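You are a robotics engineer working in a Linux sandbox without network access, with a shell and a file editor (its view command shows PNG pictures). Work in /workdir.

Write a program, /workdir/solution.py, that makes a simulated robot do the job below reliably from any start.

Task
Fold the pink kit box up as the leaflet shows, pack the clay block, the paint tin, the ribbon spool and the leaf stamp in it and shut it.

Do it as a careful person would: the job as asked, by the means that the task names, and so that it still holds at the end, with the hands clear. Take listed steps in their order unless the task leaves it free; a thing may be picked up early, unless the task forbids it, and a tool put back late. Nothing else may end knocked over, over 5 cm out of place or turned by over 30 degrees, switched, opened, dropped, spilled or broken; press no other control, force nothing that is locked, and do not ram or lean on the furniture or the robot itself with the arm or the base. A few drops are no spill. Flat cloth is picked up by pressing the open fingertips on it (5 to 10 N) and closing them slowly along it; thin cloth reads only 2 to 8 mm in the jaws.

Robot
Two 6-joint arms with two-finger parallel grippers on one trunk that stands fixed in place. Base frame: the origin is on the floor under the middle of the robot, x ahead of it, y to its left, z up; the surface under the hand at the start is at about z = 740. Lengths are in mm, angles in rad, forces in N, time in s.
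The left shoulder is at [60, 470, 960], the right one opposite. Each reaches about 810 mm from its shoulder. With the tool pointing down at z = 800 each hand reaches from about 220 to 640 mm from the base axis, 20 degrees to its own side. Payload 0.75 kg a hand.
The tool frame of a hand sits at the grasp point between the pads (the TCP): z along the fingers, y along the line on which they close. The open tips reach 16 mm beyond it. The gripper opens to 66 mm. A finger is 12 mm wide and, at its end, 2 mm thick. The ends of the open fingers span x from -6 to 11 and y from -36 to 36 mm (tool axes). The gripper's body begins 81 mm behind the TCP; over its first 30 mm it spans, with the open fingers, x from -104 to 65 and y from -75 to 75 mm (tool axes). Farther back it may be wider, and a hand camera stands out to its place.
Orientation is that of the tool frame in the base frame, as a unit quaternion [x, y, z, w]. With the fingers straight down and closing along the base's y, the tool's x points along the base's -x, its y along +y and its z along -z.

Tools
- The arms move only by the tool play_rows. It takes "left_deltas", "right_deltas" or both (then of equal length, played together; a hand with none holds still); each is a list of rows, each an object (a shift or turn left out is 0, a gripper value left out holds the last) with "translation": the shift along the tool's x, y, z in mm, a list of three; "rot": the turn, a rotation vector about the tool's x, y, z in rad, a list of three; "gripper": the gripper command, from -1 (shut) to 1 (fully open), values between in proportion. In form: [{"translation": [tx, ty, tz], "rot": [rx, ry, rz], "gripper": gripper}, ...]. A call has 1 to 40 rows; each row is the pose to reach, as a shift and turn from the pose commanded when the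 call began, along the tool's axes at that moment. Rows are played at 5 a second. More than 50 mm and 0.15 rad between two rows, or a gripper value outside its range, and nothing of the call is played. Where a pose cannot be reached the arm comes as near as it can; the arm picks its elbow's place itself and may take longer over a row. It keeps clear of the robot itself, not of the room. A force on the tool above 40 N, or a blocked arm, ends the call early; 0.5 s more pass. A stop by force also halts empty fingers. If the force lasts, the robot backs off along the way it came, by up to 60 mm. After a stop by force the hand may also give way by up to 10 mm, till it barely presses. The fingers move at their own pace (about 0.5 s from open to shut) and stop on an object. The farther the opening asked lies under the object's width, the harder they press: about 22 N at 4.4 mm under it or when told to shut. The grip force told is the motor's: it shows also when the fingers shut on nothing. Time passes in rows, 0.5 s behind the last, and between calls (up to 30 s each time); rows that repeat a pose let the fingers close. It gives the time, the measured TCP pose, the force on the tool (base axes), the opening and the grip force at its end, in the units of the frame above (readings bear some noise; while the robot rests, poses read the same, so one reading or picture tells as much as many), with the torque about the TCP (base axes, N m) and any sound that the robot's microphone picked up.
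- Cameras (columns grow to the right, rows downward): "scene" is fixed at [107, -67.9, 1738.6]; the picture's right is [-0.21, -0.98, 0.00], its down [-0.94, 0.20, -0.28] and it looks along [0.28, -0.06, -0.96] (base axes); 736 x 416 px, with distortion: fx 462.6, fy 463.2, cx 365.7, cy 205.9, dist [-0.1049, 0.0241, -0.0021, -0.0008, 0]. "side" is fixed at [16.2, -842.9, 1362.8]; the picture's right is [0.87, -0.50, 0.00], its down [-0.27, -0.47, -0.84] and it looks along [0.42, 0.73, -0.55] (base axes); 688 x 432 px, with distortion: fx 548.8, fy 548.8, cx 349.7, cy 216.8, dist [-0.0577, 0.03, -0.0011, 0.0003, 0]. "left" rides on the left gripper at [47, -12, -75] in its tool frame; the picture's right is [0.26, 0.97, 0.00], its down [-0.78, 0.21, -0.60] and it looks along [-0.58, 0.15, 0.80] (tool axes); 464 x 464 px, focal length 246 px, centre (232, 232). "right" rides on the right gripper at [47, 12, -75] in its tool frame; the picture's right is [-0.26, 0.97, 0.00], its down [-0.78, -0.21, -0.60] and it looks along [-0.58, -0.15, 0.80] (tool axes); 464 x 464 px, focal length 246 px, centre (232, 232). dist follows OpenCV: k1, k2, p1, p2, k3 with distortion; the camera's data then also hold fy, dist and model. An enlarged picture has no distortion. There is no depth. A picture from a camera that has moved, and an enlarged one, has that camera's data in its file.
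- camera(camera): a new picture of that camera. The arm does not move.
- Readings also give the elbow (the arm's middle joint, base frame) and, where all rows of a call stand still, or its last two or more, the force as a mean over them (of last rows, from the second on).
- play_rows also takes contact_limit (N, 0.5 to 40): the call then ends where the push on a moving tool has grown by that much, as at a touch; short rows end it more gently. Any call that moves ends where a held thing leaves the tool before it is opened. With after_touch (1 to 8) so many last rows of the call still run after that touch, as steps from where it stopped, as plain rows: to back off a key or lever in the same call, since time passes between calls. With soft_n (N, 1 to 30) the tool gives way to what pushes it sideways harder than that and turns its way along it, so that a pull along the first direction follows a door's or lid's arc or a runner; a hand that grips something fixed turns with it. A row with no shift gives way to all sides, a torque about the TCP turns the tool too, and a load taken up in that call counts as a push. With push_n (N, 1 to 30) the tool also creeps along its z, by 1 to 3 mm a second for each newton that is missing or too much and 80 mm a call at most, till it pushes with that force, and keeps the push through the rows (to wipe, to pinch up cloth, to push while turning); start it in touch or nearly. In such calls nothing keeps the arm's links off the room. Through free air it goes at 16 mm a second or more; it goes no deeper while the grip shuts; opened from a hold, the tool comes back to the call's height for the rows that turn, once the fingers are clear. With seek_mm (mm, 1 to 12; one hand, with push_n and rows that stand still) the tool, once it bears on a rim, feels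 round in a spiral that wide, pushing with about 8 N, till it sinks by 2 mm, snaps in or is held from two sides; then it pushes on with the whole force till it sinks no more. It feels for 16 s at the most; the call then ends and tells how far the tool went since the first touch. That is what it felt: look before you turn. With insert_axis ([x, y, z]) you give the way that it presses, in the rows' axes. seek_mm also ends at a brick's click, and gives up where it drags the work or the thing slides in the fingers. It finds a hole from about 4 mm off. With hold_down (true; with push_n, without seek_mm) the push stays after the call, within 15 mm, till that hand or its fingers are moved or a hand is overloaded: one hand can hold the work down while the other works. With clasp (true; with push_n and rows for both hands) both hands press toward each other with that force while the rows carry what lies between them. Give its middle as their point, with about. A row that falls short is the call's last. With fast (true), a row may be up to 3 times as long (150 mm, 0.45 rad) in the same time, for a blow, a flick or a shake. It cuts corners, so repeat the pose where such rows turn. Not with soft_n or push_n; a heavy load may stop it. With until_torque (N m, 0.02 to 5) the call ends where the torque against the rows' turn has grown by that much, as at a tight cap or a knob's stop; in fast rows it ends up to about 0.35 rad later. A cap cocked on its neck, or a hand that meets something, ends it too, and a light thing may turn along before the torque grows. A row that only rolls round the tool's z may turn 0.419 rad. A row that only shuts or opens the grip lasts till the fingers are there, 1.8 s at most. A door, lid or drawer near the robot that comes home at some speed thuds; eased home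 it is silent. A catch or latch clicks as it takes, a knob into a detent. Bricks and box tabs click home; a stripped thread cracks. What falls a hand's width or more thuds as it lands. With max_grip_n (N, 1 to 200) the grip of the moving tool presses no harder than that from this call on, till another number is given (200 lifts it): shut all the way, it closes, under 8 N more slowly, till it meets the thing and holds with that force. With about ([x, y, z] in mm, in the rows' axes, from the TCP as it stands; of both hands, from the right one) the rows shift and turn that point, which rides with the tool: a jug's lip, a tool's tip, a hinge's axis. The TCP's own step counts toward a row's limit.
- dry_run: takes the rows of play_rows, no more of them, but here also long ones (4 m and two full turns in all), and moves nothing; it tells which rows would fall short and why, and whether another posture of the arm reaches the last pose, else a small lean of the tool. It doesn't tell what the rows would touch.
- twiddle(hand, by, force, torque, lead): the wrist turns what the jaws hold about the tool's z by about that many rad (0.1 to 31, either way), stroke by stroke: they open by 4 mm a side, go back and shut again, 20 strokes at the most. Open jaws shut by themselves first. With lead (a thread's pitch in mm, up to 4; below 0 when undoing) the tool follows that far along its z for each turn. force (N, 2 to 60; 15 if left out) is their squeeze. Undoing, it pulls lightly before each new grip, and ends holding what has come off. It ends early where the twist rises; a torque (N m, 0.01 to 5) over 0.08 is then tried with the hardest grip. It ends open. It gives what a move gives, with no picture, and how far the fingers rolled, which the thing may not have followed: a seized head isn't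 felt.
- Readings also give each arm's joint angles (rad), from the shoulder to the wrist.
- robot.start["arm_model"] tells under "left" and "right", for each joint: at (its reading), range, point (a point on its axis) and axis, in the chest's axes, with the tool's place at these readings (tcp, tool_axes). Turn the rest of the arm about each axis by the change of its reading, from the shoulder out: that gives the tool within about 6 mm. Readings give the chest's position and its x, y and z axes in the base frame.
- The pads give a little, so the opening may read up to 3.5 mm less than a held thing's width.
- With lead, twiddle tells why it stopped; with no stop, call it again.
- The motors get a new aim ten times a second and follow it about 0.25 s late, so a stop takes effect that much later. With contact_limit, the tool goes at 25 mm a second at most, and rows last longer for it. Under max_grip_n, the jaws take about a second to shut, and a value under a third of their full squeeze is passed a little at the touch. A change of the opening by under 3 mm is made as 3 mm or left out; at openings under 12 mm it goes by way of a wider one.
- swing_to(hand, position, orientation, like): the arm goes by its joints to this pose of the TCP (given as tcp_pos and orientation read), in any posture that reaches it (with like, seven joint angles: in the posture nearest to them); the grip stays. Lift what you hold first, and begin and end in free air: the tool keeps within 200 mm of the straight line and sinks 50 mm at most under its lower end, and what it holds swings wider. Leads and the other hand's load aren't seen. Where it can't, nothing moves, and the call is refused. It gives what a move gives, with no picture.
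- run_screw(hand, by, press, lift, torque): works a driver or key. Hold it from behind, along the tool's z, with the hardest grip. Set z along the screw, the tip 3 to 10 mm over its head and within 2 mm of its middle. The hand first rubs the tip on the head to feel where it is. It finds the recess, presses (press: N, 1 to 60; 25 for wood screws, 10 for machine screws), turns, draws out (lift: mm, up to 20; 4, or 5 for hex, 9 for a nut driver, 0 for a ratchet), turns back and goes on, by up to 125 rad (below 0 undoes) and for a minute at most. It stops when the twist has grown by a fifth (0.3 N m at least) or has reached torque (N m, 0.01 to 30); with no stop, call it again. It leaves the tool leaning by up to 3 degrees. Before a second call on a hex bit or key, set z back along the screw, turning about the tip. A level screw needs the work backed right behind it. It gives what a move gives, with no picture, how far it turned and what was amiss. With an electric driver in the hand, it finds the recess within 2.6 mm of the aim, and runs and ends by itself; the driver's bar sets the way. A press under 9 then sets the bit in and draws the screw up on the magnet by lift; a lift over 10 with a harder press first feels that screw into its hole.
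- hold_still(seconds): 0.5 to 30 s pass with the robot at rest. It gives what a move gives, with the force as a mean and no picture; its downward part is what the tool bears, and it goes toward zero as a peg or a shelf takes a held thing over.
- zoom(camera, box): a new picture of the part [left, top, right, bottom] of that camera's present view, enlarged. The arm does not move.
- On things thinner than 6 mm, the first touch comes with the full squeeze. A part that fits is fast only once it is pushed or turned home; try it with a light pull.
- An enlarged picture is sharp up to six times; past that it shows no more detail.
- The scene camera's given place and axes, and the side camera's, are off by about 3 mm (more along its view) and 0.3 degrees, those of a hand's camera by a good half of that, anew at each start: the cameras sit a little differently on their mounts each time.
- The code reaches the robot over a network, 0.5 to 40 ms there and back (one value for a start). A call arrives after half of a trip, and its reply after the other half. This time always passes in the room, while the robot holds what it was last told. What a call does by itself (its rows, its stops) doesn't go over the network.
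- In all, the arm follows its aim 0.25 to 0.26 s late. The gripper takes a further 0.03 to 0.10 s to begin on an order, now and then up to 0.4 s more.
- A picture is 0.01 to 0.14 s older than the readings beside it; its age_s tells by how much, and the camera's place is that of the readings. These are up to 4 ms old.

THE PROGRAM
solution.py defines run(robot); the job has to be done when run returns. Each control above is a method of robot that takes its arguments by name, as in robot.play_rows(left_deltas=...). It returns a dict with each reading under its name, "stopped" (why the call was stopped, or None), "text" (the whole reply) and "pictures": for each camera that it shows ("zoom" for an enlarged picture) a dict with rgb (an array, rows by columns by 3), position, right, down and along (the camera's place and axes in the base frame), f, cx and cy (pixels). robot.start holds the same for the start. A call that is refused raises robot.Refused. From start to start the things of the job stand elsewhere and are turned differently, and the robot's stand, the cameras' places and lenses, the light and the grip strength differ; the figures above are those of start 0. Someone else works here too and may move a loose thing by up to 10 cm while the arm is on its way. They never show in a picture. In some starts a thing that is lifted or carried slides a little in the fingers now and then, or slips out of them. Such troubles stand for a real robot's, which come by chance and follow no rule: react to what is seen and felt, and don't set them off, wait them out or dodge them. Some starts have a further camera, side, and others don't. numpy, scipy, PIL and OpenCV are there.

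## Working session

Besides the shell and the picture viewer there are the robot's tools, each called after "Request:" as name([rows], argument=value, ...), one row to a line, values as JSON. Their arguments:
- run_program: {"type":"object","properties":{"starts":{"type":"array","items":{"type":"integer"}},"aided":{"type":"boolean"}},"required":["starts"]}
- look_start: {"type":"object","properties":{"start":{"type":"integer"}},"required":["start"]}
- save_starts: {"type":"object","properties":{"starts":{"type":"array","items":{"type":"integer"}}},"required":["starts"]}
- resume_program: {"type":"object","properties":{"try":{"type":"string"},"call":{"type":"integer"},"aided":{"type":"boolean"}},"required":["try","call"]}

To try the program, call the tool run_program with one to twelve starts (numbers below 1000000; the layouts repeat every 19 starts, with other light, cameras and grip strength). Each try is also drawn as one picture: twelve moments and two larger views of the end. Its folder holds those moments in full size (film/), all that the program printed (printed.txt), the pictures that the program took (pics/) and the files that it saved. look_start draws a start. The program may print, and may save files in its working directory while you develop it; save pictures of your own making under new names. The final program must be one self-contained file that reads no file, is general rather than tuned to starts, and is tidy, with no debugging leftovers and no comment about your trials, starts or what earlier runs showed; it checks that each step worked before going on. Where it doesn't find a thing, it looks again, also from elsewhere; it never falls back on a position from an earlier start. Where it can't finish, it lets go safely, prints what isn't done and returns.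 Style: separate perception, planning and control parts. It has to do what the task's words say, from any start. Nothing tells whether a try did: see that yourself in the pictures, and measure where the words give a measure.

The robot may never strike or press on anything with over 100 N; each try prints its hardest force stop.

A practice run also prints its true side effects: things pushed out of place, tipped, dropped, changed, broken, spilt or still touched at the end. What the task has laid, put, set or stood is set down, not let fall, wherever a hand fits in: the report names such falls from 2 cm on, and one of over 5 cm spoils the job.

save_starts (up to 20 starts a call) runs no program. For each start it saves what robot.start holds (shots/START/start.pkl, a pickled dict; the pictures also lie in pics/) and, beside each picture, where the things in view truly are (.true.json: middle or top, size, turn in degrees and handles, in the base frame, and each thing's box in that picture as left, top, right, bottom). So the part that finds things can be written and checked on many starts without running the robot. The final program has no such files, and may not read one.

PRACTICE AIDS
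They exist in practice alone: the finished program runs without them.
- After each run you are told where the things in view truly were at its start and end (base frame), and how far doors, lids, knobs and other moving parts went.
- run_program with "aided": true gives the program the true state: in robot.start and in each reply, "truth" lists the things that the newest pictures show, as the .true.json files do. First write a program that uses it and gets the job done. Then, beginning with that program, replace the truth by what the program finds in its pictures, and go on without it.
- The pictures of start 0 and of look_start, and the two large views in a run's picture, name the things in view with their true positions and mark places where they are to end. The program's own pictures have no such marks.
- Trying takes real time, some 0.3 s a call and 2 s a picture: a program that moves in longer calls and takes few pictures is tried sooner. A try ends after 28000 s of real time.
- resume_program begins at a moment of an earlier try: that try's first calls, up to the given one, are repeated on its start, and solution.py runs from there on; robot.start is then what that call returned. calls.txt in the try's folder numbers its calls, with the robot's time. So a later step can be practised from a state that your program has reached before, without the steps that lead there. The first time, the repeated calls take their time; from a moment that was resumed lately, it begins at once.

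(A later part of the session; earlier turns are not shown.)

Request:
run_program(starts=[167,168,169,170,171,172,173,174,175,176,177,178], aided=false)

```text
start 167: the program ran to its end; ended at 1065 s after 427 calls; force stops 0; side effects: none; picture: runs/089_start167/film.png
truly, at the start (base frame, mm): pink kit box middle [298.0, -178.0, 741.0], turned 130.0 degrees; clay block middle [453.0, 88.0, 749.0], turned -30.0 degrees; pink kit box inside top [297.0, -179.0, 743.0], turned 130.0 degrees; paint tin middle [520.0, -39.0, 749.0], turned -118.0 degrees; ribbon spool middle [544.0, -165.0, 749.0], turned -140.0 degrees; leaf stamp middle [602.0, -116.0, 749.0], turned -89.0 degrees; leaflet middle [540.0, -408.0, 873.0], turned -134.0 degrees; pink kit box right front ear middle [317.0, -18.0, 741.0], turned to -0.0 degrees (shut 90.0, open 0.0); pink kit box inner wall middle [428.0, -68.0, 741.0], turned to 0.0 degrees (shut 90.0, open 0.0); pink kit box wall top middle [408.0, -86.0, 741.0], turned to -0.0 degrees (shut 90.0, open 0.0); pink kit box front wall middle [387.0, -103.0, 741.0], turned to -0.0 degrees (shut 90.0, open 0.0); pink kit box left side middle [369.0, -262.0, 741.0], turned to 0.0 degrees (shut 90.0, open 0.0); pink kit box left back ear middle [281.0, -336.0, 741.0], turned to 0.0 degrees (shut 90.0, open 0.0); pink kit box right side middle [227.0, -93.0, 741.0], turned to 0.0 degrees (shut 90.0, open 0.0); pink kit box left front ear middle [459.0, -187.0, 741.0], turned to -0.0 degrees (shut 90.0, open 0.0); pink kit box left lid wing middle [187.0, -403.0, 741.0], turned to 0.0 degrees (shut 90.0, open 0.0)
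truly, at the end (base frame, mm): pink kit box middle [419.0, -11.0, 741.0], turned 157.0 degrees; clay block middle [398.0, 23.0, 752.0], turned -23.0 degrees; pink kit box inside top [418.0, -13.0, 743.0], turned 157.0 degrees; paint tin middle [371.0, -42.0, 752.0], turned 98.0 degrees; ribbon spool middle [431.0, -72.0, 752.0], turned 135.0 degrees; leaf stamp middle [469.0, -2.0, 752.0], turned -84.0 degrees; pink kit box right front ear middle [401.0, 93.0, 766.0], turned to 89.6 degrees (shut 90.0, open 0.0); pink kit box wall top middle [454.0, 70.0, 790.0], turned to 89.2 degrees (shut 90.0, open 0.0); pink kit box front wall middle [455.0, 73.0, 766.0], turned to 89.4 degrees (shut 90.0, open 0.0); pink kit box lid flap middle [451.0, 63.0, 772.0], turned to 87.7 degrees (shut 90.0, open 0.0); pink kit box inner wall middle [453.0, 67.0, 766.0], turned to 90.0 degrees (shut 90.0, open 0.0); pink kit box right side middle [339.0, 23.0, 766.0], turned to 89.6 degrees (shut 90.0, open 0.0); pink kit box right lid wing middle [342.0, 18.0, 772.0], turned to 88.4 degrees (shut 90.0, open 0.0); leaflet middle [540.0, -408.0, 873.0], turned -134.0 degrees; pink kit box left front ear middle [507.0, 47.0, 766.0], turned to 89.6 degrees (shut 90.0, open 0.0); pink kit box lid middle [416.0, -18.0, 790.0], turned to 91.9 degrees (shut 90.0, open 0.0)
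truly, parts that move: pink kit box right front ear turns from 90 (shut) to 0 (open) degrees: -0 at the start, -0 to 90.8 on the way, 89.6 at the end; pink kit box inner wall turns from 90 (shut) to 0 (open) degrees: 0 at the start, 0 to 107.6 on the way, 90 at the end; pink kit box wall top turns from 90 (shut) to 0 (open) degrees: -0 at the start, -0 to 98.4 on the way, 89.2 at the end; pink kit box front wall turns from 90 (shut) to 0 (open) degrees: -0 at the start, -0.1 to 90.7 on the way, 89.4 at the end; pink kit box left side turns from 90 (shut) to 0 (open) degrees: 0 at the start, 0 to 139.3 on the way, 89.6 at the end; pink kit box left back ear turns from 90 (shut) to 0 (open) degrees: 0 at the start, -9.9 to 172 on the way, 92.9 at the end; pink kit box right side turns from 90 (shut) to 0 (open) degrees: 0 at the start, 0 to 131.4 on the way, 89.6 at the end; pink kit box left front ear turns from 90 (shut) to 0 (open) degrees: -0 at the start, -9.9 to 90.8 on the way, 89.6 at the end
The box is folded, packed and shut.

start 168: the program ran to its end; ended at 1035 s after 421 calls; force stops 0; side effects: none; picture: runs/089_start168/film.png
truly, at the start (base frame, mm): pink kit box middle [309.0, -204.0, 741.0], turned 131.0 degrees; clay block middle [487.0, 81.0, 749.0], turned -64.0 degrees; pink kit box inside top [307.0, -205.0, 743.0], turned 131.0 degrees; paint tin middle [394.0, 52.0, 749.0], turned -143.0 degrees; ribbon spool middle [626.0, -131.0, 749.0], turned -157.0 degrees; leaf stamp middle [559.0, -26.0, 749.0], turned -139.0 degrees; pink kit box right front ear middle [324.0, -43.0, 741.0], turned to -0.0 degrees (shut 90.0, open 0.0); pink kit box inner wall middle [436.0, -91.0, 741.0], turned to 0.0 degrees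 (shut 90.0, open 0.0); pink kit box wall top middle [416.0, -109.0, 741.0], turned to -0.0 degrees (shut 90.0, open 0.0); pink kit box front wall middle [396.0, -127.0, 741.0], turned to -0.0 degrees (shut 90.0, open 0.0); pink kit box left side middle [382.0, -287.0, 741.0], turned to 0.0 degrees (shut 90.0, open 0.0); pink kit box right side middle [235.0, -121.0, 741.0], turned to 0.0 degrees (shut 90.0, open 0.0); leaflet middle [517.0, -418.0, 873.0], turned -139.0 degrees; pink kit box back wall middle [222.0, -280.0, 741.0], turned to -0.0 degrees (shut 90.0, open 0.0); pink kit box left back ear middle [296.0, -363.0, 741.0], turned to 0.0 degrees (shut 90.0, open 0.0); pink kit box left front ear middle [470.0, -209.0, 741.0], turned to -0.0 degrees (shut 90.0, open 0.0)
truly, at the end (base frame, mm): pink kit box middle [418.0, -12.0, 741.0], turned 156.0 degrees; clay block middle [400.0, 21.0, 752.0], turned -24.0 degrees; pink kit box inside top [417.0, -13.0, 743.0], turned 156.0 degrees; paint tin middle [428.0, -63.0, 752.0], turned 162.0 degrees; ribbon spool middle [468.0, -4.0, 752.0], turned 179.0 degrees; leaf stamp middle [361.0, -42.0, 752.0], turned -114.0 degrees; pink kit box right front ear middle [402.0, 92.0, 766.0], turned to 89.6 degrees (shut 90.0, open 0.0); pink kit box wall top middle [454.0, 69.0, 790.0], turned to 90.1 degrees (shut 90.0, open 0.0); pink kit box front wall middle [456.0, 72.0, 766.0], turned to 89.4 degrees (shut 90.0, open 0.0); pink kit box inner wall middle [453.0, 65.0, 766.0], turned to 89.0 degrees (shut 90.0, open 0.0); leaflet middle [517.0, -418.0, 873.0], turned -139.0 degrees; pink kit box right side middle [339.0, 24.0, 766.0], turned to 89.6 degrees (shut 90.0, open 0.0); pink kit box right lid wing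 middle [342.0, 20.0, 767.0], turned to 87.8 degrees (shut 90.0, open 0.0); pink kit box left front ear middle [507.0, 45.0, 766.0], turned to 89.6 degrees (shut 90.0, open 0.0); pink kit box lid middle [416.0, -16.0, 786.0], turned to 91.5 degrees (shut 90.0, open 0.0); pink kit box back wall middle [380.0, -95.0, 766.0], turned to 90.7 degrees (shut 90.0, open 0.0)
truly, parts that move: pink kit box right front ear turns from 90 (shut) to 0 (open) degrees: -0 at the start, -0.1 to 90.9 on the way, 89.6 at the end; pink kit box inner wall turns from 90 (shut) to 0 (open) degrees: 0 at the start, 0 to 109.3 on the way, 89 at the end; pink kit box wall top turns from 90 (shut) to 0 (open) degrees: -0 at the start, -0 to 98.3 on the way, 90.1 at the end; pink kit box front wall turns from 90 (shut) to 0 (open) degrees: -0 at the start, -0.1 to 90.8 on the way, 89.4 at the end; pink kit box left side turns from 90 (shut) to 0 (open) degrees: 0 at the start, 0 to 135.4 on the way, 89.6 at the end; pink kit box right side turns from 90 (shut) to 0 (open) degrees: 0 at the start, 0 to 133.1 on the way, 89.6 at the end; pink kit box back wall turns from 90 (shut) to 0 (open) degrees: -0 at the start, -0.5 to 90.7 on the way, 90.7 at the end; pink kit box left back ear turns from 90 (shut) to 0 (open) degrees: 0 at the start, -2.1 to 172 on the way, 92.9 at the end
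The box is folded, packed and shut.

start 169: the program ran to its end; ended at 1153 s after 463 calls; force stops 0; side effects: none; picture: runs/089_start169/film.png
truly, at the start (base frame, mm): pink kit box middle [326.0, -152.0, 741.0], turned 142.0 degrees; clay block middle [421.0, 78.0, 749.0], turned -35.0 degrees; pink kit box inside top [325.0, -153.0, 743.0], turned 142.0 degrees; paint tin middle [561.0, 27.0, 749.0], turned -145.0 degrees; ribbon spool middle [585.0, -162.0, 749.0], turned -117.0 degrees; leaf stamp middle [570.0, -77.0, 749.0], turned -128.0 degrees; leaflet middle [397.0, -459.0, 873.0], turned -134.0 degrees; pink kit box right front ear middle [312.0, 9.0, 741.0], turned to -0.0 degrees (shut 90.0, open 0.0); pink kit box left back ear middle [341.0, -311.0, 741.0], turned to 0.0 degrees (shut 90.0, open 0.0); pink kit box inner wall middle [431.0, -19.0, 741.0], turned to 0.0 degrees (shut 90.0, open 0.0); pink kit box wall top middle [415.0, -40.0, 741.0], turned to -0.0 degrees (shut 90.0, open 0.0); pink kit box front wall middle [398.0, -61.0, 741.0], turned to -0.0 degrees (shut 90.0, open 0.0); pink kit box left side middle [413.0, -221.0, 741.0], turned to 0.0 degrees (shut 90.0, open 0.0); pink kit box left lid wing middle [263.0, -395.0, 741.0], turned to 0.0 degrees (shut 90.0, open 0.0); pink kit box right side middle [239.0, -84.0, 741.0], turned to 0.0 degrees (shut 90.0, open 0.0); pink kit box back wall middle [254.0, -243.0, 741.0], turned to -0.0 degrees (shut 90.0, open 0.0)
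truly, at the end (base frame, mm): pink kit box middle [423.0, -11.0, 741.0], turned 156.0 degrees; clay block middle [399.0, 25.0, 752.0], turned 156.0 degrees; pink kit box inside top [422.0, -13.0, 743.0], turned 156.0 degrees; paint tin middle [433.0, -60.0, 752.0], turned -173.0 degrees; ribbon spool middle [473.0, -1.0, 752.0], turned -112.0 degrees; leaf stamp middle [370.0, -37.0, 752.0], turned -114.0 degrees; leaflet middle [397.0, -459.0, 873.0], turned -134.0 degrees; pink kit box right front ear middle [406.0, 93.0, 766.0], turned to 89.6 degrees (shut 90.0, open 0.0); pink kit box wall top middle [459.0, 70.0, 790.0], turned to 88.1 degrees (shut 90.0, open 0.0); pink kit box front wall middle [460.0, 73.0, 766.0], turned to 89.4 degrees (shut 90.0, open 0.0); pink kit box lid flap middle [455.0, 62.0, 774.0], turned to 88.2 degrees (shut 90.0, open 0.0); pink kit box inner wall middle [457.0, 66.0, 766.0], turned to 91.0 degrees (shut 90.0, open 0.0); pink kit box right side middle [343.0, 24.0, 766.0], turned to 89.6 degrees (shut 90.0, open 0.0); pink kit box right lid wing middle [347.0, 19.0, 773.0], turned to 90.6 degrees (shut 90.0, open 0.0); pink kit box left front ear middle [511.0, 47.0, 766.0], turned to 89.6 degrees (shut 90.0, open 0.0); pink kit box lid middle [420.0, -17.0, 791.0], turned to 91.2 degrees (shut 90.0, open 0.0)
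truly, parts that move: pink kit box right front ear turns from 90 (shut) to 0 (open) degrees: -0 at the start, -0 to 92 on the way, 89.6 at the end; pink kit box left back ear turns from 90 (shut) to 0 (open) degrees: 0 at the start, -2.3 to 172 on the way, 92.6 at the end; pink kit box inner wall turns from 90 (shut) to 0 (open) degrees: 0 at the start, 0 to 108.6 on the way, 91 at the end; pink kit box wall top turns from 90 (shut) to 0 (open) degrees: -0 at the start, -0 to 98.3 on the way, 88.1 at the end; pink kit box front wall turns from 90 (shut) to 0 (open) degrees: -0 at the start, -0.1 to 91.2 on the way, 89.4 at the end; pink kit box left side turns from 90 (shut) to 0 (open) degrees: 0 at the start, 0 to 135.4 on the way, 89.6 at the end; pink kit box left lid wing turns from 90 (shut) to 0 (open) degrees: 0 at the start, 0 to 172 on the way, 89.8 at the end; pink kit box right side turns from 90 (shut) to 0 (open) degrees: 0 at the start, 0 to 130.7 on the way, 89.6 at the end
folding the right-hand wing: a move ended early: a pose was out of reach
folding the flap: a move ended early: a pose was out of reach
setting the clay block aside: no hand can take the clay block to its place
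The box is folded, packed and shut.

start 170: the program ran to its end; ended at 1061 s after 427 calls; force stops 0; side effects: none; picture: runs/089_start170/film.png
truly, at the start (base frame, mm): pink kit box middle [294.0, -118.0, 741.0], turned 127.0 degrees; clay block middle [414.0, 124.0, 749.0], turned -49.0 degrees; pink kit box inside top [293.0, -119.0, 743.0], turned 127.0 degrees; paint tin middle [538.0, 64.0, 749.0], turned -100.0 degrees; ribbon spool middle [563.0, -230.0, 749.0], turned -136.0 degrees; leaf stamp middle [589.0, -88.0, 749.0], turned -91.0 degrees; leaflet middle [400.0, -481.0, 873.0], turned -150.0 degrees; pink kit box right front ear middle [320.0, 41.0, 741.0], turned to -0.0 degrees (shut 90.0, open 0.0); pink kit box inner wall middle [429.0, -14.0, 741.0], turned to 0.0 degrees (shut 90.0, open 0.0); pink kit box wall top middle [408.0, -31.0, 741.0], turned to -0.0 degrees (shut 90.0, open 0.0); pink kit box front wall middle [386.0, -47.0, 741.0], turned to -0.0 degrees (shut 90.0, open 0.0); pink kit box right side middle [227.0, -30.0, 741.0], turned to 0.0 degrees (shut 90.0, open 0.0); pink kit box left back ear middle [270.0, -275.0, 741.0], turned to 0.0 degrees (shut 90.0, open 0.0); pink kit box left lid wing middle [173.0, -337.0, 741.0], turned to 0.0 degrees (shut 90.0, open 0.0); pink kit box left side middle [361.0, -206.0, 741.0], turned to 0.0 degrees (shut 90.0, open 0.0); pink kit box left front ear middle [455.0, -134.0, 741.0], turned to -0.0 degrees (shut 90.0, open 0.0)
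truly, at the end (base frame, mm): pink kit box middle [421.0, 3.0, 741.0], turned 160.0 degrees; clay block middle [397.0, 38.0, 752.0], turned 160.0 degrees; pink kit box inside top [421.0, 2.0, 743.0], turned 160.0 degrees; paint tin middle [436.0, -38.0, 752.0], turned -150.0 degrees; ribbon spool middle [375.0, -34.0, 752.0], turned -66.0 degrees; leaf stamp middle [475.0, 15.0, 752.0], turned -140.0 degrees; leaflet middle [400.0, -481.0, 873.0], turned -150.0 degrees; pink kit box right front ear middle [398.0, 106.0, 766.0], turned to 89.6 degrees (shut 90.0, open 0.0); pink kit box wall top middle [451.0, 86.0, 789.0], turned to 94.8 degrees (shut 90.0, open 0.0); pink kit box front wall middle [453.0, 90.0, 766.0], turned to 89.4 degrees (shut 90.0, open 0.0); pink kit box lid flap middle [449.0, 79.0, 772.0], turned to 87.5 degrees (shut 90.0, open 0.0); pink kit box inner wall middle [450.0, 83.0, 765.0], turned to 84.3 degrees (shut 90.0, open 0.0); pink kit box right side middle [340.0, 33.0, 766.0], turned to 89.8 degrees (shut 90.0, open 0.0); pink kit box right lid wing middle [343.0, 28.0, 772.0], turned to 90.2 degrees (shut 90.0, open 0.0); pink kit box left front ear middle [505.0, 67.0, 766.0], turned to 89.6 degrees (shut 90.0, open 0.0); pink kit box lid middle [419.0, -3.0, 791.0], turned to 91.9 degrees (shut 90.0, open 0.0)
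truly, parts that move: pink kit box right front ear turns from 90 (shut) to 0 (open) degrees: -0 at the start, -0 to 93.9 on the way, 89.6 at the end; pink kit box inner wall turns from 90 (shut) to 0 (open) degrees: 0 at the start, 0 to 107.2 on the way, 84.3 at the end; pink kit box wall top turns from 90 (shut) to 0 (open) degrees: -0 at the start, -0 to 98.3 on the way, 94.8 at the end; pink kit box front wall turns from 90 (shut) to 0 (open) degrees: -0 at the start, -0.1 to 91.8 on the way, 89.4 at the end; pink kit box right side turns from 90 (shut) to 0 (open) degrees: 0 at the start, 0 to 131 on the way, 89.8 at the end; pink kit box left back ear turns from 90 (shut) to 0 (open) degrees: 0 at the start, -3.4 to 172 on the way, 93.8 at the end; pink kit box left lid wing turns from 90 (shut) to 0 (open) degrees: 0 at the start, 0 to 172 on the way, 90 at the end; pink kit box left side turns from 90 (shut) to 0 (open) degrees: 0 at the start, 0 to 135.8 on the way, 89.8 at the end
packing the things: a move ended early: stopped in row 3 (right hand): the held thing left the tool; the commanded pose is now the measured one
The box is folded, packed and shut.

start 171: the program ran to its end; ended at 1060 s after 427 calls; force stops 0; side effects: none; picture: runs/089_start171/film.png
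truly, at the start (base frame, mm): pink kit box middle [307.0, -155.0, 741.0], turned 125.0 degrees; clay block middle [428.0, 95.0, 749.0], turned -58.0 degrees; pink kit box inside top [306.0, -156.0, 743.0], turned 125.0 degrees; paint tin middle [523.0, 59.0, 749.0], turned -125.0 degrees; ribbon spool middle [555.0, -169.0, 749.0], turned -138.0 degrees; leaf stamp middle [591.0, -82.0, 749.0], turned -108.0 degrees; pink kit box right front ear middle [339.0, 3.0, 741.0], turned to -0.0 degrees (shut 90.0, open 0.0); pink kit box left side middle [371.0, -245.0, 741.0], turned to 0.0 degrees (shut 90.0, open 0.0); pink kit box inner wall middle [446.0, -56.0, 741.0], turned to 0.0 degrees (shut 90.0, open 0.0); pink kit box wall top middle [424.0, -72.0, 741.0], turned to -0.0 degrees (shut 90.0, open 0.0); pink kit box front wall middle [402.0, -88.0, 741.0], turned to -0.0 degrees (shut 90.0, open 0.0); pink kit box right side middle [243.0, -65.0, 741.0], turned to 0.0 degrees (shut 90.0, open 0.0); pink kit box left front ear middle [467.0, -177.0, 741.0], turned to -0.0 degrees (shut 90.0, open 0.0); pink kit box left back ear middle [277.0, -312.0, 741.0], turned to 0.0 degrees (shut 90.0, open 0.0); pink kit box back wall middle [213.0, -222.0, 741.0], turned to -0.0 degrees (shut 90.0, open 0.0); leaflet middle [588.0, -376.0, 873.0], turned -126.0 degrees
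truly, at the end (base frame, mm): pink kit box middle [419.0, 0.0, 741.0], turned 156.0 degrees; clay block middle [397.0, 34.0, 752.0], turned 156.0 degrees; pink kit box inside top [418.0, -2.0, 743.0], turned 156.0 degrees; paint tin middle [431.0, -42.0, 752.0], turned -180.0 degrees; ribbon spool middle [471.0, 6.0, 752.0], turned -132.0 degrees; leaf stamp middle [365.0, -22.0, 752.0], turned -21.0 degrees; pink kit box right front ear middle [403.0, 104.0, 766.0], turned to 89.6 degrees (shut 90.0, open 0.0); pink kit box wall top middle [455.0, 81.0, 789.0], turned to 92.4 degrees (shut 90.0, open 0.0); pink kit box front wall middle [457.0, 84.0, 766.0], turned to 89.4 degrees (shut 90.0, open 0.0); pink kit box lid flap middle [452.0, 73.0, 772.0], turned to 87.8 degrees (shut 90.0, open 0.0); pink kit box inner wall middle [454.0, 77.0, 766.0], turned to 86.8 degrees (shut 90.0, open 0.0); pink kit box right side middle [340.0, 35.0, 766.0], turned to 89.5 degrees (shut 90.0, open 0.0); pink kit box right lid wing middle [342.0, 31.0, 772.0], turned to 87.8 degrees (shut 90.0, open 0.0); pink kit box left front ear middle [508.0, 57.0, 766.0], turned to 89.6 degrees (shut 90.0, open 0.0); pink kit box lid middle [416.0, -6.0, 791.0], turned to 91.7 degrees (shut 90.0, open 0.0); leaflet middle [588.0, -376.0, 873.0], turned -126.0 degrees
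truly, parts that move: pink kit box right front ear turns from 90 (shut) to 0 (open) degrees: -0 at the start, -0.3 to 91.2 on the way, 89.6 at the end; pink kit box left side turns from 90 (shut) to 0 (open) degrees: 0 at the start, 0 to 135.5 on the way, 89.5 at the end; pink kit box inner wall turns from 90 (shut) to 0 (open) degrees: 0 at the start, 0 to 108.8 on the way, 86.8 at the end; pink kit box wall top turns from 90 (shut) to 0 (open) degrees: -0 at the start, -0 to 98.3 on the way, 92.4 at the end; pink kit box front wall turns from 90 (shut) to 0 (open) degrees: -0 at the start, -0.1 to 90.9 on the way, 89.4 at the end; pink kit box right side turns from 90 (shut) to 0 (open) degrees: 0 at the start, 0 to 131 on the way, 89.5 at the end; pink kit box left front ear turns from 90 (shut) to 0 (open) degrees: -0 at the start, -2.6 to 91.1 on the way, 89.6 at the end; pink kit box left back ear turns from 90 (shut) to 0 (open) degrees: 0 at the start, -2.6 to 172 on the way, 93.1 at the end
packing the things: a move ended early: stopped in row 2 (right hand): the held thing left the tool; the commanded pose is now the measured one
packing the things: the leaf stamp is not in the grip
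The box is folded, packed and shut.

start 172: the program ran to its end; ended at 1037 s after 422 calls; force stops 0; side effects: none; picture: runs/089_start172/film.png
truly, at the start (base frame, mm): pink kit box middle [297.0, -95.0, 741.0], turned 149.0 degrees; clay block middle [437.0, 120.0, 749.0], turned -75.0 degrees; pink kit box inside top [296.0, -96.0, 743.0], turned 149.0 degrees; paint tin middle [510.0, 2.0, 749.0], turned -108.0 degrees; ribbon spool middle [503.0, -208.0, 749.0], turned -155.0 degrees; leaf stamp middle [590.0, -127.0, 749.0], turned -83.0 degrees; pink kit box left back ear middle [331.0, -251.0, 741.0], turned to 0.0 degrees (shut 90.0, open 0.0); pink kit box left side middle [391.0, -152.0, 741.0], turned to 0.0 degrees (shut 90.0, open 0.0); pink kit box back wall middle [236.0, -194.0, 741.0], turned to -0.0 degrees (shut 90.0, open 0.0); pink kit box left lid wing middle [263.0, -343.0, 741.0], turned to 0.0 degrees (shut 90.0, open 0.0); pink kit box inner wall middle [385.0, 51.0, 741.0], turned to 0.0 degrees (shut 90.0, open 0.0); pink kit box right front ear middle [263.0, 63.0, 741.0], turned to -0.0 degrees (shut 90.0, open 0.0); pink kit box wall top middle [371.0, 28.0, 741.0], turned to -0.0 degrees (shut 90.0, open 0.0); pink kit box front wall middle [357.0, 4.0, 741.0], turned to -0.0 degrees (shut 90.0, open 0.0); pink kit box left front ear middle [452.0, -52.0, 741.0], turned to -0.0 degrees (shut 90.0, open 0.0); pink kit box lid middle [179.0, -288.0, 741.0], turned to 0.0 degrees (shut 90.0, open 0.0)
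truly, at the end (base frame, mm): pink kit box middle [431.0, -7.0, 741.0], turned 161.0 degrees; clay block middle [405.0, 25.0, 752.0], turned 161.0 degrees; pink kit box inside top [430.0, -9.0, 743.0], turned 161.0 degrees; paint tin middle [444.0, -68.0, 752.0], turned 112.0 degrees; ribbon spool middle [384.0, -46.0, 752.0], turned -174.0 degrees; leaf stamp middle [475.0, -2.0, 752.0], turned -80.0 degrees; pink kit box right front ear middle [406.0, 95.0, 766.0], turned to 89.6 degrees (shut 90.0, open 0.0); leaflet middle [444.0, -499.0, 873.0], turned -137.0 degrees; pink kit box wall top middle [460.0, 76.0, 790.0], turned to 90.1 degrees (shut 90.0, open 0.0); pink kit box front wall middle [461.0, 79.0, 766.0], turned to 89.4 degrees (shut 90.0, open 0.0); pink kit box lid flap middle [457.0, 68.0, 773.0], turned to 88.1 degrees (shut 90.0, open 0.0); pink kit box inner wall middle [459.0, 73.0, 766.0], turned to 89.0 degrees (shut 90.0, open 0.0); pink kit box right side middle [349.0, 21.0, 766.0], turned to 89.6 degrees (shut 90.0, open 0.0); pink kit box right lid wing middle [352.0, 16.0, 772.0], turned to 89.0 degrees (shut 90.0, open 0.0); pink kit box left front ear middle [514.0, 57.0, 766.0], turned to 89.6 degrees (shut 90.0, open 0.0); pink kit box lid middle [429.0, -14.0, 791.0], turned to 91.4 degrees (shut 90.0, open 0.0)
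truly, parts that move: pink kit box left back ear turns from 90 (shut) to 0 (open) degrees: 0 at the start, -2.6 to 172 on the way, 93 at the end; pink kit box left side turns from 90 (shut) to 0 (open) degrees: 0 at the start, 0 to 135.5 on the way, 89.6 at the end; pink kit box back wall turns from 90 (shut) to 0 (open) degrees: -0 at the start, -0.5 to 80.4 on the way, 17.2 at the end; pink kit box left lid wing turns from 90 (shut) to 0 (open) degrees: 0 at the start, 0 to 172 on the way, 90.1 at the end; pink kit box inner wall turns from 90 (shut) to 0 (open) degrees: 0 at the start, 0 to 107.9 on the way, 89 at the end; pink kit box right front ear turns from 90 (shut) to 0 (open) degrees: -0 at the start, -0 to 91.8 on the way, 89.6 at the end; pink kit box wall top turns from 90 (shut) to 0 (open) degrees: -0 at the start, -0 to 98.3 on the way, 90.1 at the end; pink kit box front wall turns from 90 (shut) to 0 (open) degrees: -0 at the start, -0.1 to 91.1 on the way, 89.4 at the end
The box is folded, packed and shut.

start 173: the program ran to its end; ended at 1027 s after 425 calls; force stops 0; side effects: none; picture: runs/089_start173/film.png
truly, at the start (base frame, mm): pink kit box middle [280.0, -105.0, 741.0], turned 140.0 degrees; clay block middle [487.0, 77.0, 749.0], turned -50.0 degrees; pink kit box inside top [279.0, -106.0, 743.0], turned 140.0 degrees; paint tin middle [531.0, -36.0, 749.0], turned -168.0 degrees; ribbon spool middle [426.0, -257.0, 749.0], turned -105.0 degrees; leaf stamp middle [599.0, -121.0, 749.0], turned -129.0 degrees; pink kit box inner wall middle [390.0, 25.0, 741.0], turned to 0.0 degrees (shut 90.0, open 0.0); pink kit box wall top middle [372.0, 5.0, 741.0], turned to -0.0 degrees (shut 90.0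, open 0.0); pink kit box right front ear middle [271.0, 56.0, 741.0], turned to -0.0 degrees (shut 90.0, open 0.0); pink kit box front wall middle [354.0, -16.0, 741.0], turned to -0.0 degrees (shut 90.0, open 0.0); pink kit box left side middle [364.0, -176.0, 741.0], turned to 0.0 degrees (shut 90.0, open 0.0); pink kit box left back ear middle [290.0, -264.0, 741.0], turned to 0.0 degrees (shut 90.0, open 0.0); pink kit box back wall middle [205.0, -193.0, 741.0], turned to -0.0 degrees (shut 90.0, open 0.0); pink kit box left front ear middle [440.0, -86.0, 741.0], turned to -0.0 degrees (shut 90.0, open 0.0); pink kit box right side middle [195.0, -33.0, 741.0], turned to 0.0 degrees (shut 90.0, open 0.0); pink kit box left lid wing middle [209.0, -345.0, 741.0], turned to 0.0 degrees (shut 90.0, open 0.0)
truly, at the end (base frame, mm): pink kit box middle [425.0, -3.0, 741.0], turned 157.0 degrees; clay block middle [405.0, 37.0, 752.0], turned -23.0 degrees; pink kit box inside top [424.0, -5.0, 743.0], turned 157.0 degrees; paint tin middle [435.0, -63.0, 752.0], turned 137.0 degrees; ribbon spool middle [377.0, -34.0, 752.0], turned -128.0 degrees; leaf stamp middle [477.0, 5.0, 752.0], turned -143.0 degrees; pink kit box right front ear middle [406.0, 100.0, 766.0], turned to 89.6 degrees (shut 90.0, open 0.0); pink kit box wall top middle [459.0, 78.0, 789.0], turned to 91.1 degrees (shut 90.0, open 0.0); leaflet middle [469.0, -500.0, 873.0], turned -143.0 degrees; pink kit box front wall middle [460.0, 81.0, 766.0], turned to 89.4 degrees (shut 90.0, open 0.0); pink kit box inner wall middle [458.0, 75.0, 766.0], turned to 88.0 degrees (shut 90.0, open 0.0); pink kit box lid flap middle [456.0, 70.0, 768.0], turned to 86.5 degrees (shut 90.0, open 0.0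); pink kit box right side middle [345.0, 30.0, 766.0], turned to 89.5 degrees (shut 90.0, open 0.0); pink kit box right lid wing middle [347.0, 25.0, 770.0], turned to 88.0 degrees (shut 90.0, open 0.0); pink kit box left front ear middle [512.0, 56.0, 766.0], turned to 89.6 degrees (shut 90.0, open 0.0); pink kit box lid middle [422.0, -10.0, 788.0], turned to 93.2 degrees (shut 90.0, open 0.0)
truly, parts that move: pink kit box inner wall turns from 90 (shut) to 0 (open) degrees: 0 at the start, 0 to 109 on the way, 88 at the end; pink kit box wall top turns from 90 (shut) to 0 (open) degrees: -0 at the start, -0 to 98.3 on the way, 91.1 at the end; pink kit box right front ear turns from 90 (shut) to 0 (open) degrees: -0 at the start, -0.2 to 90.8 on the way, 89.6 at the end; pink kit box front wall turns from 90 (shut) to 0 (open) degrees: -0 at the start, -0.1 to 90.7 on the way, 89.4 at the end; pink kit box left side turns from 90 (shut) to 0 (open) degrees: 0 at the start, 0 to 135.3 on the way, 89.5 at the end; pink kit box left back ear turns from 90 (shut) to 0 (open) degrees: 0 at the start, -1.9 to 172 on the way, 92.9 at the end; pink kit box back wall turns from 90 (shut) to 0 (open) degrees: -0 at the start, -0.3 to 83 on the way, 15.8 at the end; pink kit box left front ear turns from 90 (shut) to 0 (open) degrees: -0 at the start, -1.9 to 90.7 on the way, 89.6 at the end
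The box is folded, packed and shut.

start 174: the program ran to its end; ended at 1074 s after 435 calls; force stops 0; side effects: none; picture: runs/089_start174/film.png
truly, at the start (base frame, mm): pink kit box middle [279.0, -139.0, 741.0], turned 154.0 degrees; clay block middle [431.0, 75.0, 749.0], turned -44.0 degrees; pink kit box inside top [278.0, -140.0, 743.0], turned 154.0 degrees; paint tin middle [527.0, 82.0, 749.0], turned -170.0 degrees; ribbon spool middle [533.0, -130.0, 749.0], turned -141.0 degrees; leaf stamp middle [554.0, -13.0, 749.0], turned -136.0 degrees; pink kit box left side middle [378.0, -188.0, 741.0], turned to 0.0 degrees (shut 90.0, open 0.0); pink kit box left back ear middle [327.0, -291.0, 741.0], turned to 0.0 degrees (shut 90.0, open 0.0); pink kit box left front ear middle [430.0, -82.0, 741.0], turned to -0.0 degrees (shut 90.0, open 0.0); pink kit box back wall middle [228.0, -242.0, 741.0], turned to -0.0 degrees (shut 90.0, open 0.0); pink kit box front wall middle [330.0, -35.0, 741.0], turned to -0.0 degrees (shut 90.0, open 0.0); pink kit box right front ear middle [232.0, 16.0, 741.0], turned to -0.0 degrees (shut 90.0, open 0.0); pink kit box wall top middle [343.0, -10.0, 741.0], turned to -0.0 degrees (shut 90.0, open 0.0); pink kit box inner wall middle [355.0, 14.0, 741.0], turned to 0.0 degrees (shut 90.0, open 0.0); pink kit box left lid wing middle [268.0, -389.0, 741.0], turned to 0.0 degrees (shut 90.0, open 0.0); pink kit box right side middle [180.0, -90.0, 741.0], turned to 0.0 degrees (shut 90.0, open 0.0)
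truly, at the end (base frame, mm): pink kit box middle [416.0, -12.0, 741.0], turned 156.0 degrees; clay block middle [394.0, 21.0, 752.0], turned 156.0 degrees; pink kit box inside top [415.0, -14.0, 743.0], turned 156.0 degrees; paint tin middle [429.0, -55.0, 752.0], turned 135.0 degrees; ribbon spool middle [366.0, -46.0, 752.0], turned -134.0 degrees; leaf stamp middle [467.0, -6.0, 752.0], turned -144.0 degrees; leaflet middle [419.0, -536.0, 873.0], turned -145.0 degrees; pink kit box wall top middle [452.0, 69.0, 789.0], turned to 91.5 degrees (shut 90.0, open 0.0); pink kit box front wall middle [453.0, 72.0, 766.0], turned to 89.4 degrees (shut 90.0, open 0.0); pink kit box lid flap middle [448.0, 61.0, 771.0], turned to 87.6 degrees (shut 90.0, open 0.0); pink kit box inner wall middle [450.0, 65.0, 766.0], turned to 87.6 degrees (shut 90.0, open 0.0); pink kit box right side middle [337.0, 23.0, 766.0], turned to 89.5 degrees (shut 90.0, open 0.0); pink kit box right lid wing middle [339.0, 18.0, 771.0], turned to 88.3 degrees (shut 90.0, open 0.0); pink kit box left front ear middle [504.0, 45.0, 766.0], turned to 89.6 degrees (shut 90.0, open 0.0); pink kit box lid middle [413.0, -19.0, 790.0], turned to 92.0 degrees (shut 90.0, open 0.0); pink kit box left back ear middle [435.0, -117.0, 766.0], turned to 91.2 degrees (shut 90.0, open 0.0)
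truly, parts that move: pink kit box left side turns from 90 (shut) to 0 (open) degrees: 0 at the start, 0 to 135 on the way, 89.5 at the end; pink kit box left back ear turns from 90 (shut) to 0 (open) degrees: 0 at the start, -2.1 to 172 on the way, 91.2 at the end; pink kit box left front ear turns from 90 (shut) to 0 (open) degrees: -0 at the start, -2.1 to 93.1 on the way, 89.6 at the end; pink kit box back wall turns from 90 (shut) to 0 (open) degrees: -0 at the start, -0.3 to 87.5 on the way, 87.5 at the end; pink kit box front wall turns from 90 (shut) to 0 (open) degrees: -0 at the start, -0.1 to 91.6 on the way, 89.4 at the end; pink kit box right front ear turns from 90 (shut) to 0 (open) degrees: -0 at the start, -0.3 to 93.6 on the way, 89.6 at the end; pink kit box wall top turns from 90 (shut) to 0 (open) degrees: -0 at the start, -0 to 98.2 on the way, 91.5 at the end; pink kit box inner wall turns from 90 (shut) to 0 (open) degrees: 0 at the start, 0 to 107 on the way, 87.6 at the end
The box is folded, packed and shut.

start 175: the program ran to its end; ended at 1053 s after 423 calls; force stops 0; side effects: none; picture: runs/089_start175/film.png
truly, at the start (base frame, mm): pink kit box middle [283.0, -152.0, 741.0], turned 130.0 degrees; clay block middle [516.0, 105.0, 749.0], turned -56.0 degrees; pink kit box inside top [282.0, -153.0, 743.0], turned 130.0 degrees; paint tin middle [486.0, -10.0, 749.0], turned -144.0 degrees; ribbon spool middle [528.0, -137.0, 749.0], turned -140.0 degrees; leaf stamp middle [625.0, -89.0, 749.0], turned -121.0 degrees; pink kit box right front ear middle [303.0, 8.0, 741.0], turned to -0.0 degrees (shut 90.0, open 0.0); pink kit box inner wall middle [414.0, -44.0, 741.0], turned to 0.0 degrees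 (shut 90.0, open 0.0); pink kit box wall top middle [393.0, -61.0, 741.0], turned to -0.0 degrees (shut 90.0, open 0.0); pink kit box front wall middle [372.0, -78.0, 741.0], turned to -0.0 degrees (shut 90.0, open 0.0); pink kit box right side middle [212.0, -67.0, 741.0], turned to 0.0 degrees (shut 90.0, open 0.0); leaflet middle [467.0, -459.0, 873.0], turned -134.0 degrees; pink kit box left side middle [353.0, -237.0, 741.0], turned to 0.0 degrees (shut 90.0, open 0.0); pink kit box left front ear middle [444.0, -162.0, 741.0], turned to -0.0 degrees (shut 90.0, open 0.0); pink kit box left back ear middle [265.0, -311.0, 741.0], turned to 0.0 degrees (shut 90.0, open 0.0); pink kit box back wall middle [194.0, -226.0, 741.0], turned to -0.0 degrees (shut 90.0, open 0.0)
truly, at the end (base frame, mm): pink kit box middle [418.0, -12.0, 741.0], turned 156.0 degrees; clay block middle [396.0, 24.0, 752.0], turned -24.0 degrees; pink kit box inside top [417.0, -14.0, 743.0], turned 156.0 degrees; paint tin middle [424.0, -70.0, 752.0], turned 162.0 degrees; ribbon spool middle [366.0, -46.0, 752.0], turned 105.0 degrees; leaf stamp middle [466.0, -10.0, 752.0], turned -174.0 degrees; pink kit box right front ear middle [402.0, 92.0, 766.0], turned to 89.6 degrees (shut 90.0, open 0.0); leaflet middle [467.0, -459.0, 873.0], turned -134.0 degrees; pink kit box wall top middle [455.0, 68.0, 789.0], turned to 91.0 degrees (shut 90.0, open 0.0); pink kit box front wall middle [456.0, 71.0, 766.0], turned to 89.4 degrees (shut 90.0, open 0.0); pink kit box lid flap middle [451.0, 61.0, 773.0], turned to 88.0 degrees (shut 90.0, open 0.0); pink kit box inner wall middle [453.0, 65.0, 766.0], turned to 88.1 degrees (shut 90.0, open 0.0); pink kit box right side middle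 [339.0, 23.0, 766.0], turned to 89.5 degrees (shut 90.0, open 0.0); pink kit box right lid wing middle [342.0, 18.0, 772.0], turned to 90.7 degrees (shut 90.0, open 0.0); pink kit box left front ear middle [507.0, 44.0, 766.0], turned to 89.6 degrees (shut 90.0, open 0.0); pink kit box lid middle [415.0, -19.0, 791.0], turned to 91.4 degrees (shut 90.0, open 0.0)
truly, parts that move: pink kit box right front ear turns from 90 (shut) to 0 (open) degrees: -0 at the start, -0.1 to 94.1 on the way, 89.6 at the end; pink kit box inner wall turns from 90 (shut) to 0 (open) degrees: 0 at the start, 0 to 107.4 on the way, 88.1 at the end; pink kit box wall top turns from 90 (shut) to 0 (open) degrees: -0 at the start, -0 to 98.3 on the way, 91 at the end; pink kit box front wall turns from 90 (shut) to 0 (open) degrees: -0 at the start, -0.1 to 91.8 on the way, 89.4 at the end; pink kit box right side turns from 90 (shut) to 0 (open) degrees: 0 at the start, 0 to 132.9 on the way, 89.5 at the end; pink kit box left side turns from 90 (shut) to 0 (open) degrees: 0 at the start, 0 to 135.4 on the way, 89.5 at the end; pink kit box left front ear turns from 90 (shut) to 0 (open) degrees: -0 at the start, -2.5 to 93.6 on the way, 89.6 at the end; pink kit box left back ear turns from 90 (shut) to 0 (open) degrees: 0 at the start, -2.5 to 172 on the way, 92.8 at the end
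The box is folded, packed and shut.

start 176: the program ran to its end; ended at 998 s after 414 calls; force stops 0; side effects: none; picture: runs/089_start176/film.png
truly, at the start (base frame, mm): pink kit box middle [331.0, -134.0, 741.0], turned 140.0 degrees; clay block middle [491.0, 110.0, 749.0], turned -37.0 degrees; pink kit box inside top [330.0, -136.0, 743.0], turned 140.0 degrees; paint tin middle [553.0, 54.0, 749.0], turned -134.0 degrees; ribbon spool middle [524.0, -193.0, 749.0], turned -118.0 degrees; leaf stamp middle [597.0, -105.0, 749.0], turned -106.0 degrees; pink kit box left back ear middle [340.0, -294.0, 741.0], turned to 0.0 degrees (shut 90.0, open 0.0); pink kit box left side middle [415.0, -206.0, 741.0], turned to 0.0 degrees (shut 90.0, open 0.0); pink kit box back wall middle [256.0, -223.0, 741.0], turned to -0.0 degrees (shut 90.0, open 0.0); pink kit box right front ear middle [323.0, 27.0, 741.0], turned to -0.0 degrees (shut 90.0, open 0.0); pink kit box right side middle [246.0, -63.0, 741.0], turned to 0.0 degrees (shut 90.0, open 0.0); pink kit box left lid wing middle [259.0, -374.0, 741.0], turned to 0.0 degrees (shut 90.0, open 0.0); pink kit box left front ear middle [491.0, -117.0, 741.0], turned to -0.0 degrees (shut 90.0, open 0.0); pink kit box lid middle [184.0, -307.0, 741.0], turned to 0.0 degrees (shut 90.0, open 0.0); leaflet middle [489.0, -474.0, 873.0], turned -128.0 degrees; pink kit box front wall middle [406.0, -46.0, 741.0], turned to -0.0 degrees (shut 90.0, open 0.0)
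truly, at the end (base frame, mm): pink kit box middle [417.0, -18.0, 741.0], turned 157.0 degrees; clay block middle [397.0, 13.0, 752.0], turned -23.0 degrees; pink kit box inside top [417.0, -20.0, 743.0], turned 157.0 degrees; paint tin middle [429.0, -59.0, 752.0], turned -158.0 degrees; ribbon spool middle [371.0, -51.0, 752.0], turned -111.0 degrees; leaf stamp middle [469.0, -10.0, 752.0], turned -143.0 degrees; pink kit box right front ear middle [399.0, 85.0, 766.0], turned to 89.6 degrees (shut 90.0, open 0.0); pink kit box wall top middle [452.0, 63.0, 790.0], turned to 88.5 degrees (shut 90.0, open 0.0); leaflet middle [489.0, -474.0, 873.0], turned -128.0 degrees; pink kit box front wall middle [453.0, 66.0, 766.0], turned to 89.4 degrees (shut 90.0, open 0.0); pink kit box inner wall middle [451.0, 60.0, 766.0], turned to 90.6 degrees (shut 90.0, open 0.0); pink kit box lid flap middle [449.0, 56.0, 769.0], turned to 87.0 degrees (shut 90.0, open 0.0); pink kit box right side middle [338.0, 16.0, 766.0], turned to 89.6 degrees (shut 90.0, open 0.0); pink kit box right lid wing middle [340.0, 10.0, 770.0], turned to 88.2 degrees (shut 90.0, open 0.0); pink kit box left front ear middle [505.0, 41.0, 766.0], turned to 89.6 degrees (shut 90.0, open 0.0); pink kit box lid middle [415.0, -25.0, 789.0], turned to 92.7 degrees (shut 90.0, open 0.0)
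truly, parts that move: pink kit box left back ear turns from 90 (shut) to 0 (open) degrees: 0 at the start, -2.4 to 172 on the way, 92.9 at the end; pink kit box left side turns from 90 (shut) to 0 (open) degrees: 0 at the start, 0 to 135.4 on the way, 89.6 at the end; pink kit box back wall turns from 90 (shut) to 0 (open) degrees: -0 at the start, -0.8 to 83.3 on the way, 14.8 at the end; pink kit box right front ear turns from 90 (shut) to 0 (open) degrees: -0 at the start, -0.2 to 90.8 on the way, 89.6 at the end; pink kit box right side turns from 90 (shut) to 0 (open) degrees: 0 at the start, 0 to 132.3 on the way, 89.6 at the end; pink kit box left lid wing turns from 90 (shut) to 0 (open) degrees: 0 at the start, 0 to 172 on the way, 90.2 at the end; pink kit box left front ear turns from 90 (shut) to 0 (open) degrees: -0 at the start, -2.4 to 90.8 on the way, 89.6 at the end; pink kit box lid turns from 90 (shut) to 0 (open) degrees: 0 at the start, -1.6 to 93.2 on the way, 92.7 at the end
The box is folded, packed and shut.

start 177: the program ran to its end; ended at 1024 s after 421 calls; force stops 0; side effects: none; picture: runs/089_start177/film.png
truly, at the start (base frame, mm): pink kit box middle [301.0, -93.0, 741.0], turned 125.0 degrees; clay block middle [422.0, 122.0, 749.0], turned -45.0 degrees; pink kit box inside top [300.0, -94.0, 743.0], turned 125.0 degrees; paint tin middle [507.0, 63.0, 749.0], turned -158.0 degrees; ribbon spool middle [435.0, -231.0, 749.0], turned -169.0 degrees; leaf stamp middle [621.0, -104.0, 749.0], turned -129.0 degrees; pink kit box right front ear middle [333.0, 65.0, 741.0], turned to -0.0 degrees (shut 90.0, open 0.0); pink kit box left side middle [365.0, -183.0, 741.0], turned to 0.0 degrees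 (shut 90.0, open 0.0); pink kit box left front ear middle [461.0, -116.0, 741.0], turned to -0.0 degrees (shut 90.0, open 0.0); pink kit box left back ear middle [271.0, -250.0, 741.0], turned to 0.0 degrees (shut 90.0, open 0.0); pink kit box wall top middle [418.0, -10.0, 741.0], turned to -0.0 degrees (shut 90.0, open 0.0); pink kit box inner wall middle [440.0, 5.0, 741.0], turned to 0.0 degrees (shut 90.0, open 0.0); pink kit box front wall middle [396.0, -26.0, 741.0], turned to -0.0 degrees (shut 90.0, open 0.0); pink kit box right side middle [237.0, -3.0, 741.0], turned to 0.0 degrees (shut 90.0, open 0.0); pink kit box back wall middle [206.0, -160.0, 741.0], turned to -0.0 degrees (shut 90.0, open 0.0); leaflet middle [490.0, -468.0, 873.0], turned -142.0 degrees
truly, at the end (base frame, mm): pink kit box middle [423.0, -1.0, 741.0], turned 159.0 degrees; clay block middle [400.0, 35.0, 752.0], turned 159.0 degrees; pink kit box inside top [422.0, -3.0, 743.0], turned 159.0 degrees; paint tin middle [439.0, -44.0, 752.0], turned 151.0 degrees; ribbon spool middle [374.0, -38.0, 752.0], turned -161.0 degrees; leaf stamp middle [474.0, 9.0, 752.0], turned -142.0 degrees; pink kit box right front ear middle [400.0, 102.0, 766.0], turned to 89.6 degrees (shut 90.0, open 0.0); pink kit box wall top middle [454.0, 82.0, 789.0], turned to 91.8 degrees (shut 90.0, open 0.0); pink kit box front wall middle [455.0, 85.0, 766.0], turned to 89.4 degrees (shut 90.0, open 0.0); pink kit box lid flap middle [451.0, 74.0, 772.0], turned to 87.8 degrees (shut 90.0, open 0.0); pink kit box inner wall middle [453.0, 78.0, 766.0], turned to 87.3 degrees (shut 90.0, open 0.0); leaflet middle [490.0, -468.0, 873.0], turned -142.0 degrees; pink kit box right side middle [342.0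, 30.0, 766.0], turned to 89.5 degrees (shut 90.0, open 0.0); pink kit box right lid wing middle [345.0, 25.0, 772.0], turned to 89.6 degrees (shut 90.0, open 0.0); pink kit box left front ear middle [508.0, 61.0, 766.0], turned to 89.6 degrees (shut 90.0, open 0.0); pink kit box lid middle [420.0, -8.0, 791.0], turned to 91.8 degrees (shut 90.0, open 0.0)
truly, parts that move: pink kit box right front ear turns from 90 (shut) to 0 (open) degrees: -0 at the start, -0.2 to 90.7 on the way, 89.6 at the end; pink kit box left side turns from 90 (shut) to 0 (open) degrees: 0 at the start, 0 to 140.6 on the way, 89.5 at the end; pink kit box left front ear turns from 90 (shut) to 0 (open) degrees: -0 at the start, -12.6 to 90.8 on the way, 89.6 at the end; pink kit box left back ear turns from 90 (shut) to 0 (open) degrees: 0 at the start, -12.6 to 172 on the way, 93 at the end; pink kit box wall top turns from 90 (shut) to 0 (open) degrees: -0 at the start, -0 to 98.3 on the way, 91.8 at the end; pink kit box inner wall turns from 90 (shut) to 0 (open) degrees: 0 at the start, 0 to 107 on the way, 87.3 at the end; pink kit box front wall turns from 90 (shut) to 0 (open) degrees: -0 at the start, -0.1 to 90.7 on the way, 89.4 at the end; pink kit box right side turns from 90 (shut) to 0 (open) degrees: 0 at the start, 0 to 132.5 on the way, 89.5 at the end
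The box is folded, packed and shut.

start 178: the program ran to its end; ended at 1034 s after 418 calls; force stops 0; side effects: none; picture: runs/089_start178/film.png
truly, at the start (base frame, mm): pink kit box middle [286.0, -116.0, 741.0], turned 118.0 degrees; clay block middle [396.0, 90.0, 749.0], turned -16.0 degrees; pink kit box inside top [285.0, -117.0, 743.0], turned 118.0 degrees; paint tin middle [514.0, -10.0, 749.0], turned -152.0 degrees; ribbon spool middle [568.0, -139.0, 749.0], turned -172.0 degrees; leaf stamp middle [624.0, -59.0, 749.0], turned -100.0 degrees; pink kit box left side middle [338.0, -214.0, 741.0], turned to 0.0 degrees (shut 90.0, open 0.0); pink kit box left front ear middle [442.0, -159.0, 741.0], turned to -0.0 degrees (shut 90.0, open 0.0); pink kit box front wall middle [389.0, -62.0, 741.0], turned to -0.0 degrees (shut 90.0, open 0.0); pink kit box wall top middle [413.0, -49.0, 741.0], turned to -0.0 degrees (shut 90.0, open 0.0); pink kit box inner wall middle [437.0, -37.0, 741.0], turned to 0.0 degrees (shut 90.0, open 0.0); pink kit box left back ear middle [236.0, -268.0, 741.0], turned to 0.0 degrees (shut 90.0, open 0.0); leaflet middle [577.0, -365.0, 873.0], turned -131.0 degrees; pink kit box back wall middle [184.0, -170.0, 741.0], turned to -0.0 degrees (shut 90.0, open 0.0); pink kit box right side middle [235.0, -18.0, 741.0], turned to 0.0 degrees (shut 90.0, open 0.0); pink kit box right front ear middle [339.0, 37.0, 741.0], turned to -0.0 degrees (shut 90.0, open 0.0)
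truly, at the end (base frame, mm): pink kit box middle [422.0, -1.0, 741.0], turned 159.0 degrees; clay block middle [399.0, 34.0, 752.0], turned -21.0 degrees; pink kit box inside top [421.0, -3.0, 743.0], turned 159.0 degrees; paint tin middle [438.0, -43.0, 752.0], turned 126.0 degrees; ribbon spool middle [472.0, 9.0, 752.0], turned 165.0 degrees; leaf stamp middle [381.0, -30.0, 752.0], turned -19.0 degrees; pink kit box right front ear middle [400.0, 102.0, 766.0], turned to 89.6 degrees (shut 90.0, open 0.0); pink kit box wall top middle [454.0, 81.0, 789.0], turned to 91.1 degrees (shut 90.0, open 0.0); pink kit box front wall middle [455.0, 85.0, 766.0], turned to 89.4 degrees (shut 90.0, open 0.0); pink kit box lid flap middle [451.0, 74.0, 772.0], turned to 87.9 degrees (shut 90.0, open 0.0); pink kit box inner wall middle [453.0, 78.0, 766.0], turned to 88.1 degrees (shut 90.0, open 0.0); pink kit box right side middle [341.0, 30.0, 766.0], turned to 89.5 degrees (shut 90.0, open 0.0); pink kit box right lid wing middle [344.0, 26.0, 772.0], turned to 88.3 degrees (shut 90.0, open 0.0); pink kit box left front ear middle [507.0, 60.0, 766.0], turned to 89.6 degrees (shut 90.0, open 0.0); pink kit box lid middle [419.0, -8.0, 791.0], turned to 91.7 degrees (shut 90.0, open 0.0); leaflet middle [577.0, -365.0, 873.0], turned -131.0 degrees
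truly, parts that move: pink kit box left side turns from 90 (shut) to 0 (open) degrees: 0 at the start, 0 to 140.2 on the way, 89.5 at the end; pink kit box left front ear turns from 90 (shut) to 0 (open) degrees: -0 at the start, -11.9 to 92.1 on the way, 89.6 at the end; pink kit box front wall turns from 90 (shut) to 0 (open) degrees: -0 at the start, -0.1 to 91.1 on the way, 89.4 at the end; pink kit box wall top turns from 90 (shut) to 0 (open) degrees: -0 at the start, -0 to 98.2 on the way, 91.1 at the end; pink kit box inner wall turns from 90 (shut) to 0 (open) degrees: 0 at the start, 0 to 108.2 on the way, 88.1 at the end; pink kit box left back ear turns from 90 (shut) to 0 (open) degrees: 0 at the start, -11.9 to 172 on the way, 93.4 at the end; pink kit box back wall turns from 90 (shut) to 0 (open) degrees: -0 at the start, -0.3 to 83.2 on the way, 16.2 at the end; pink kit box right side turns from 90 (shut) to 0 (open) degrees: 0 at the start, 0 to 130.7 on the way, 89.5 at the end
setting the paint tin aside: the paint tin is not where it was seen
The box is folded, packed and shut.
```

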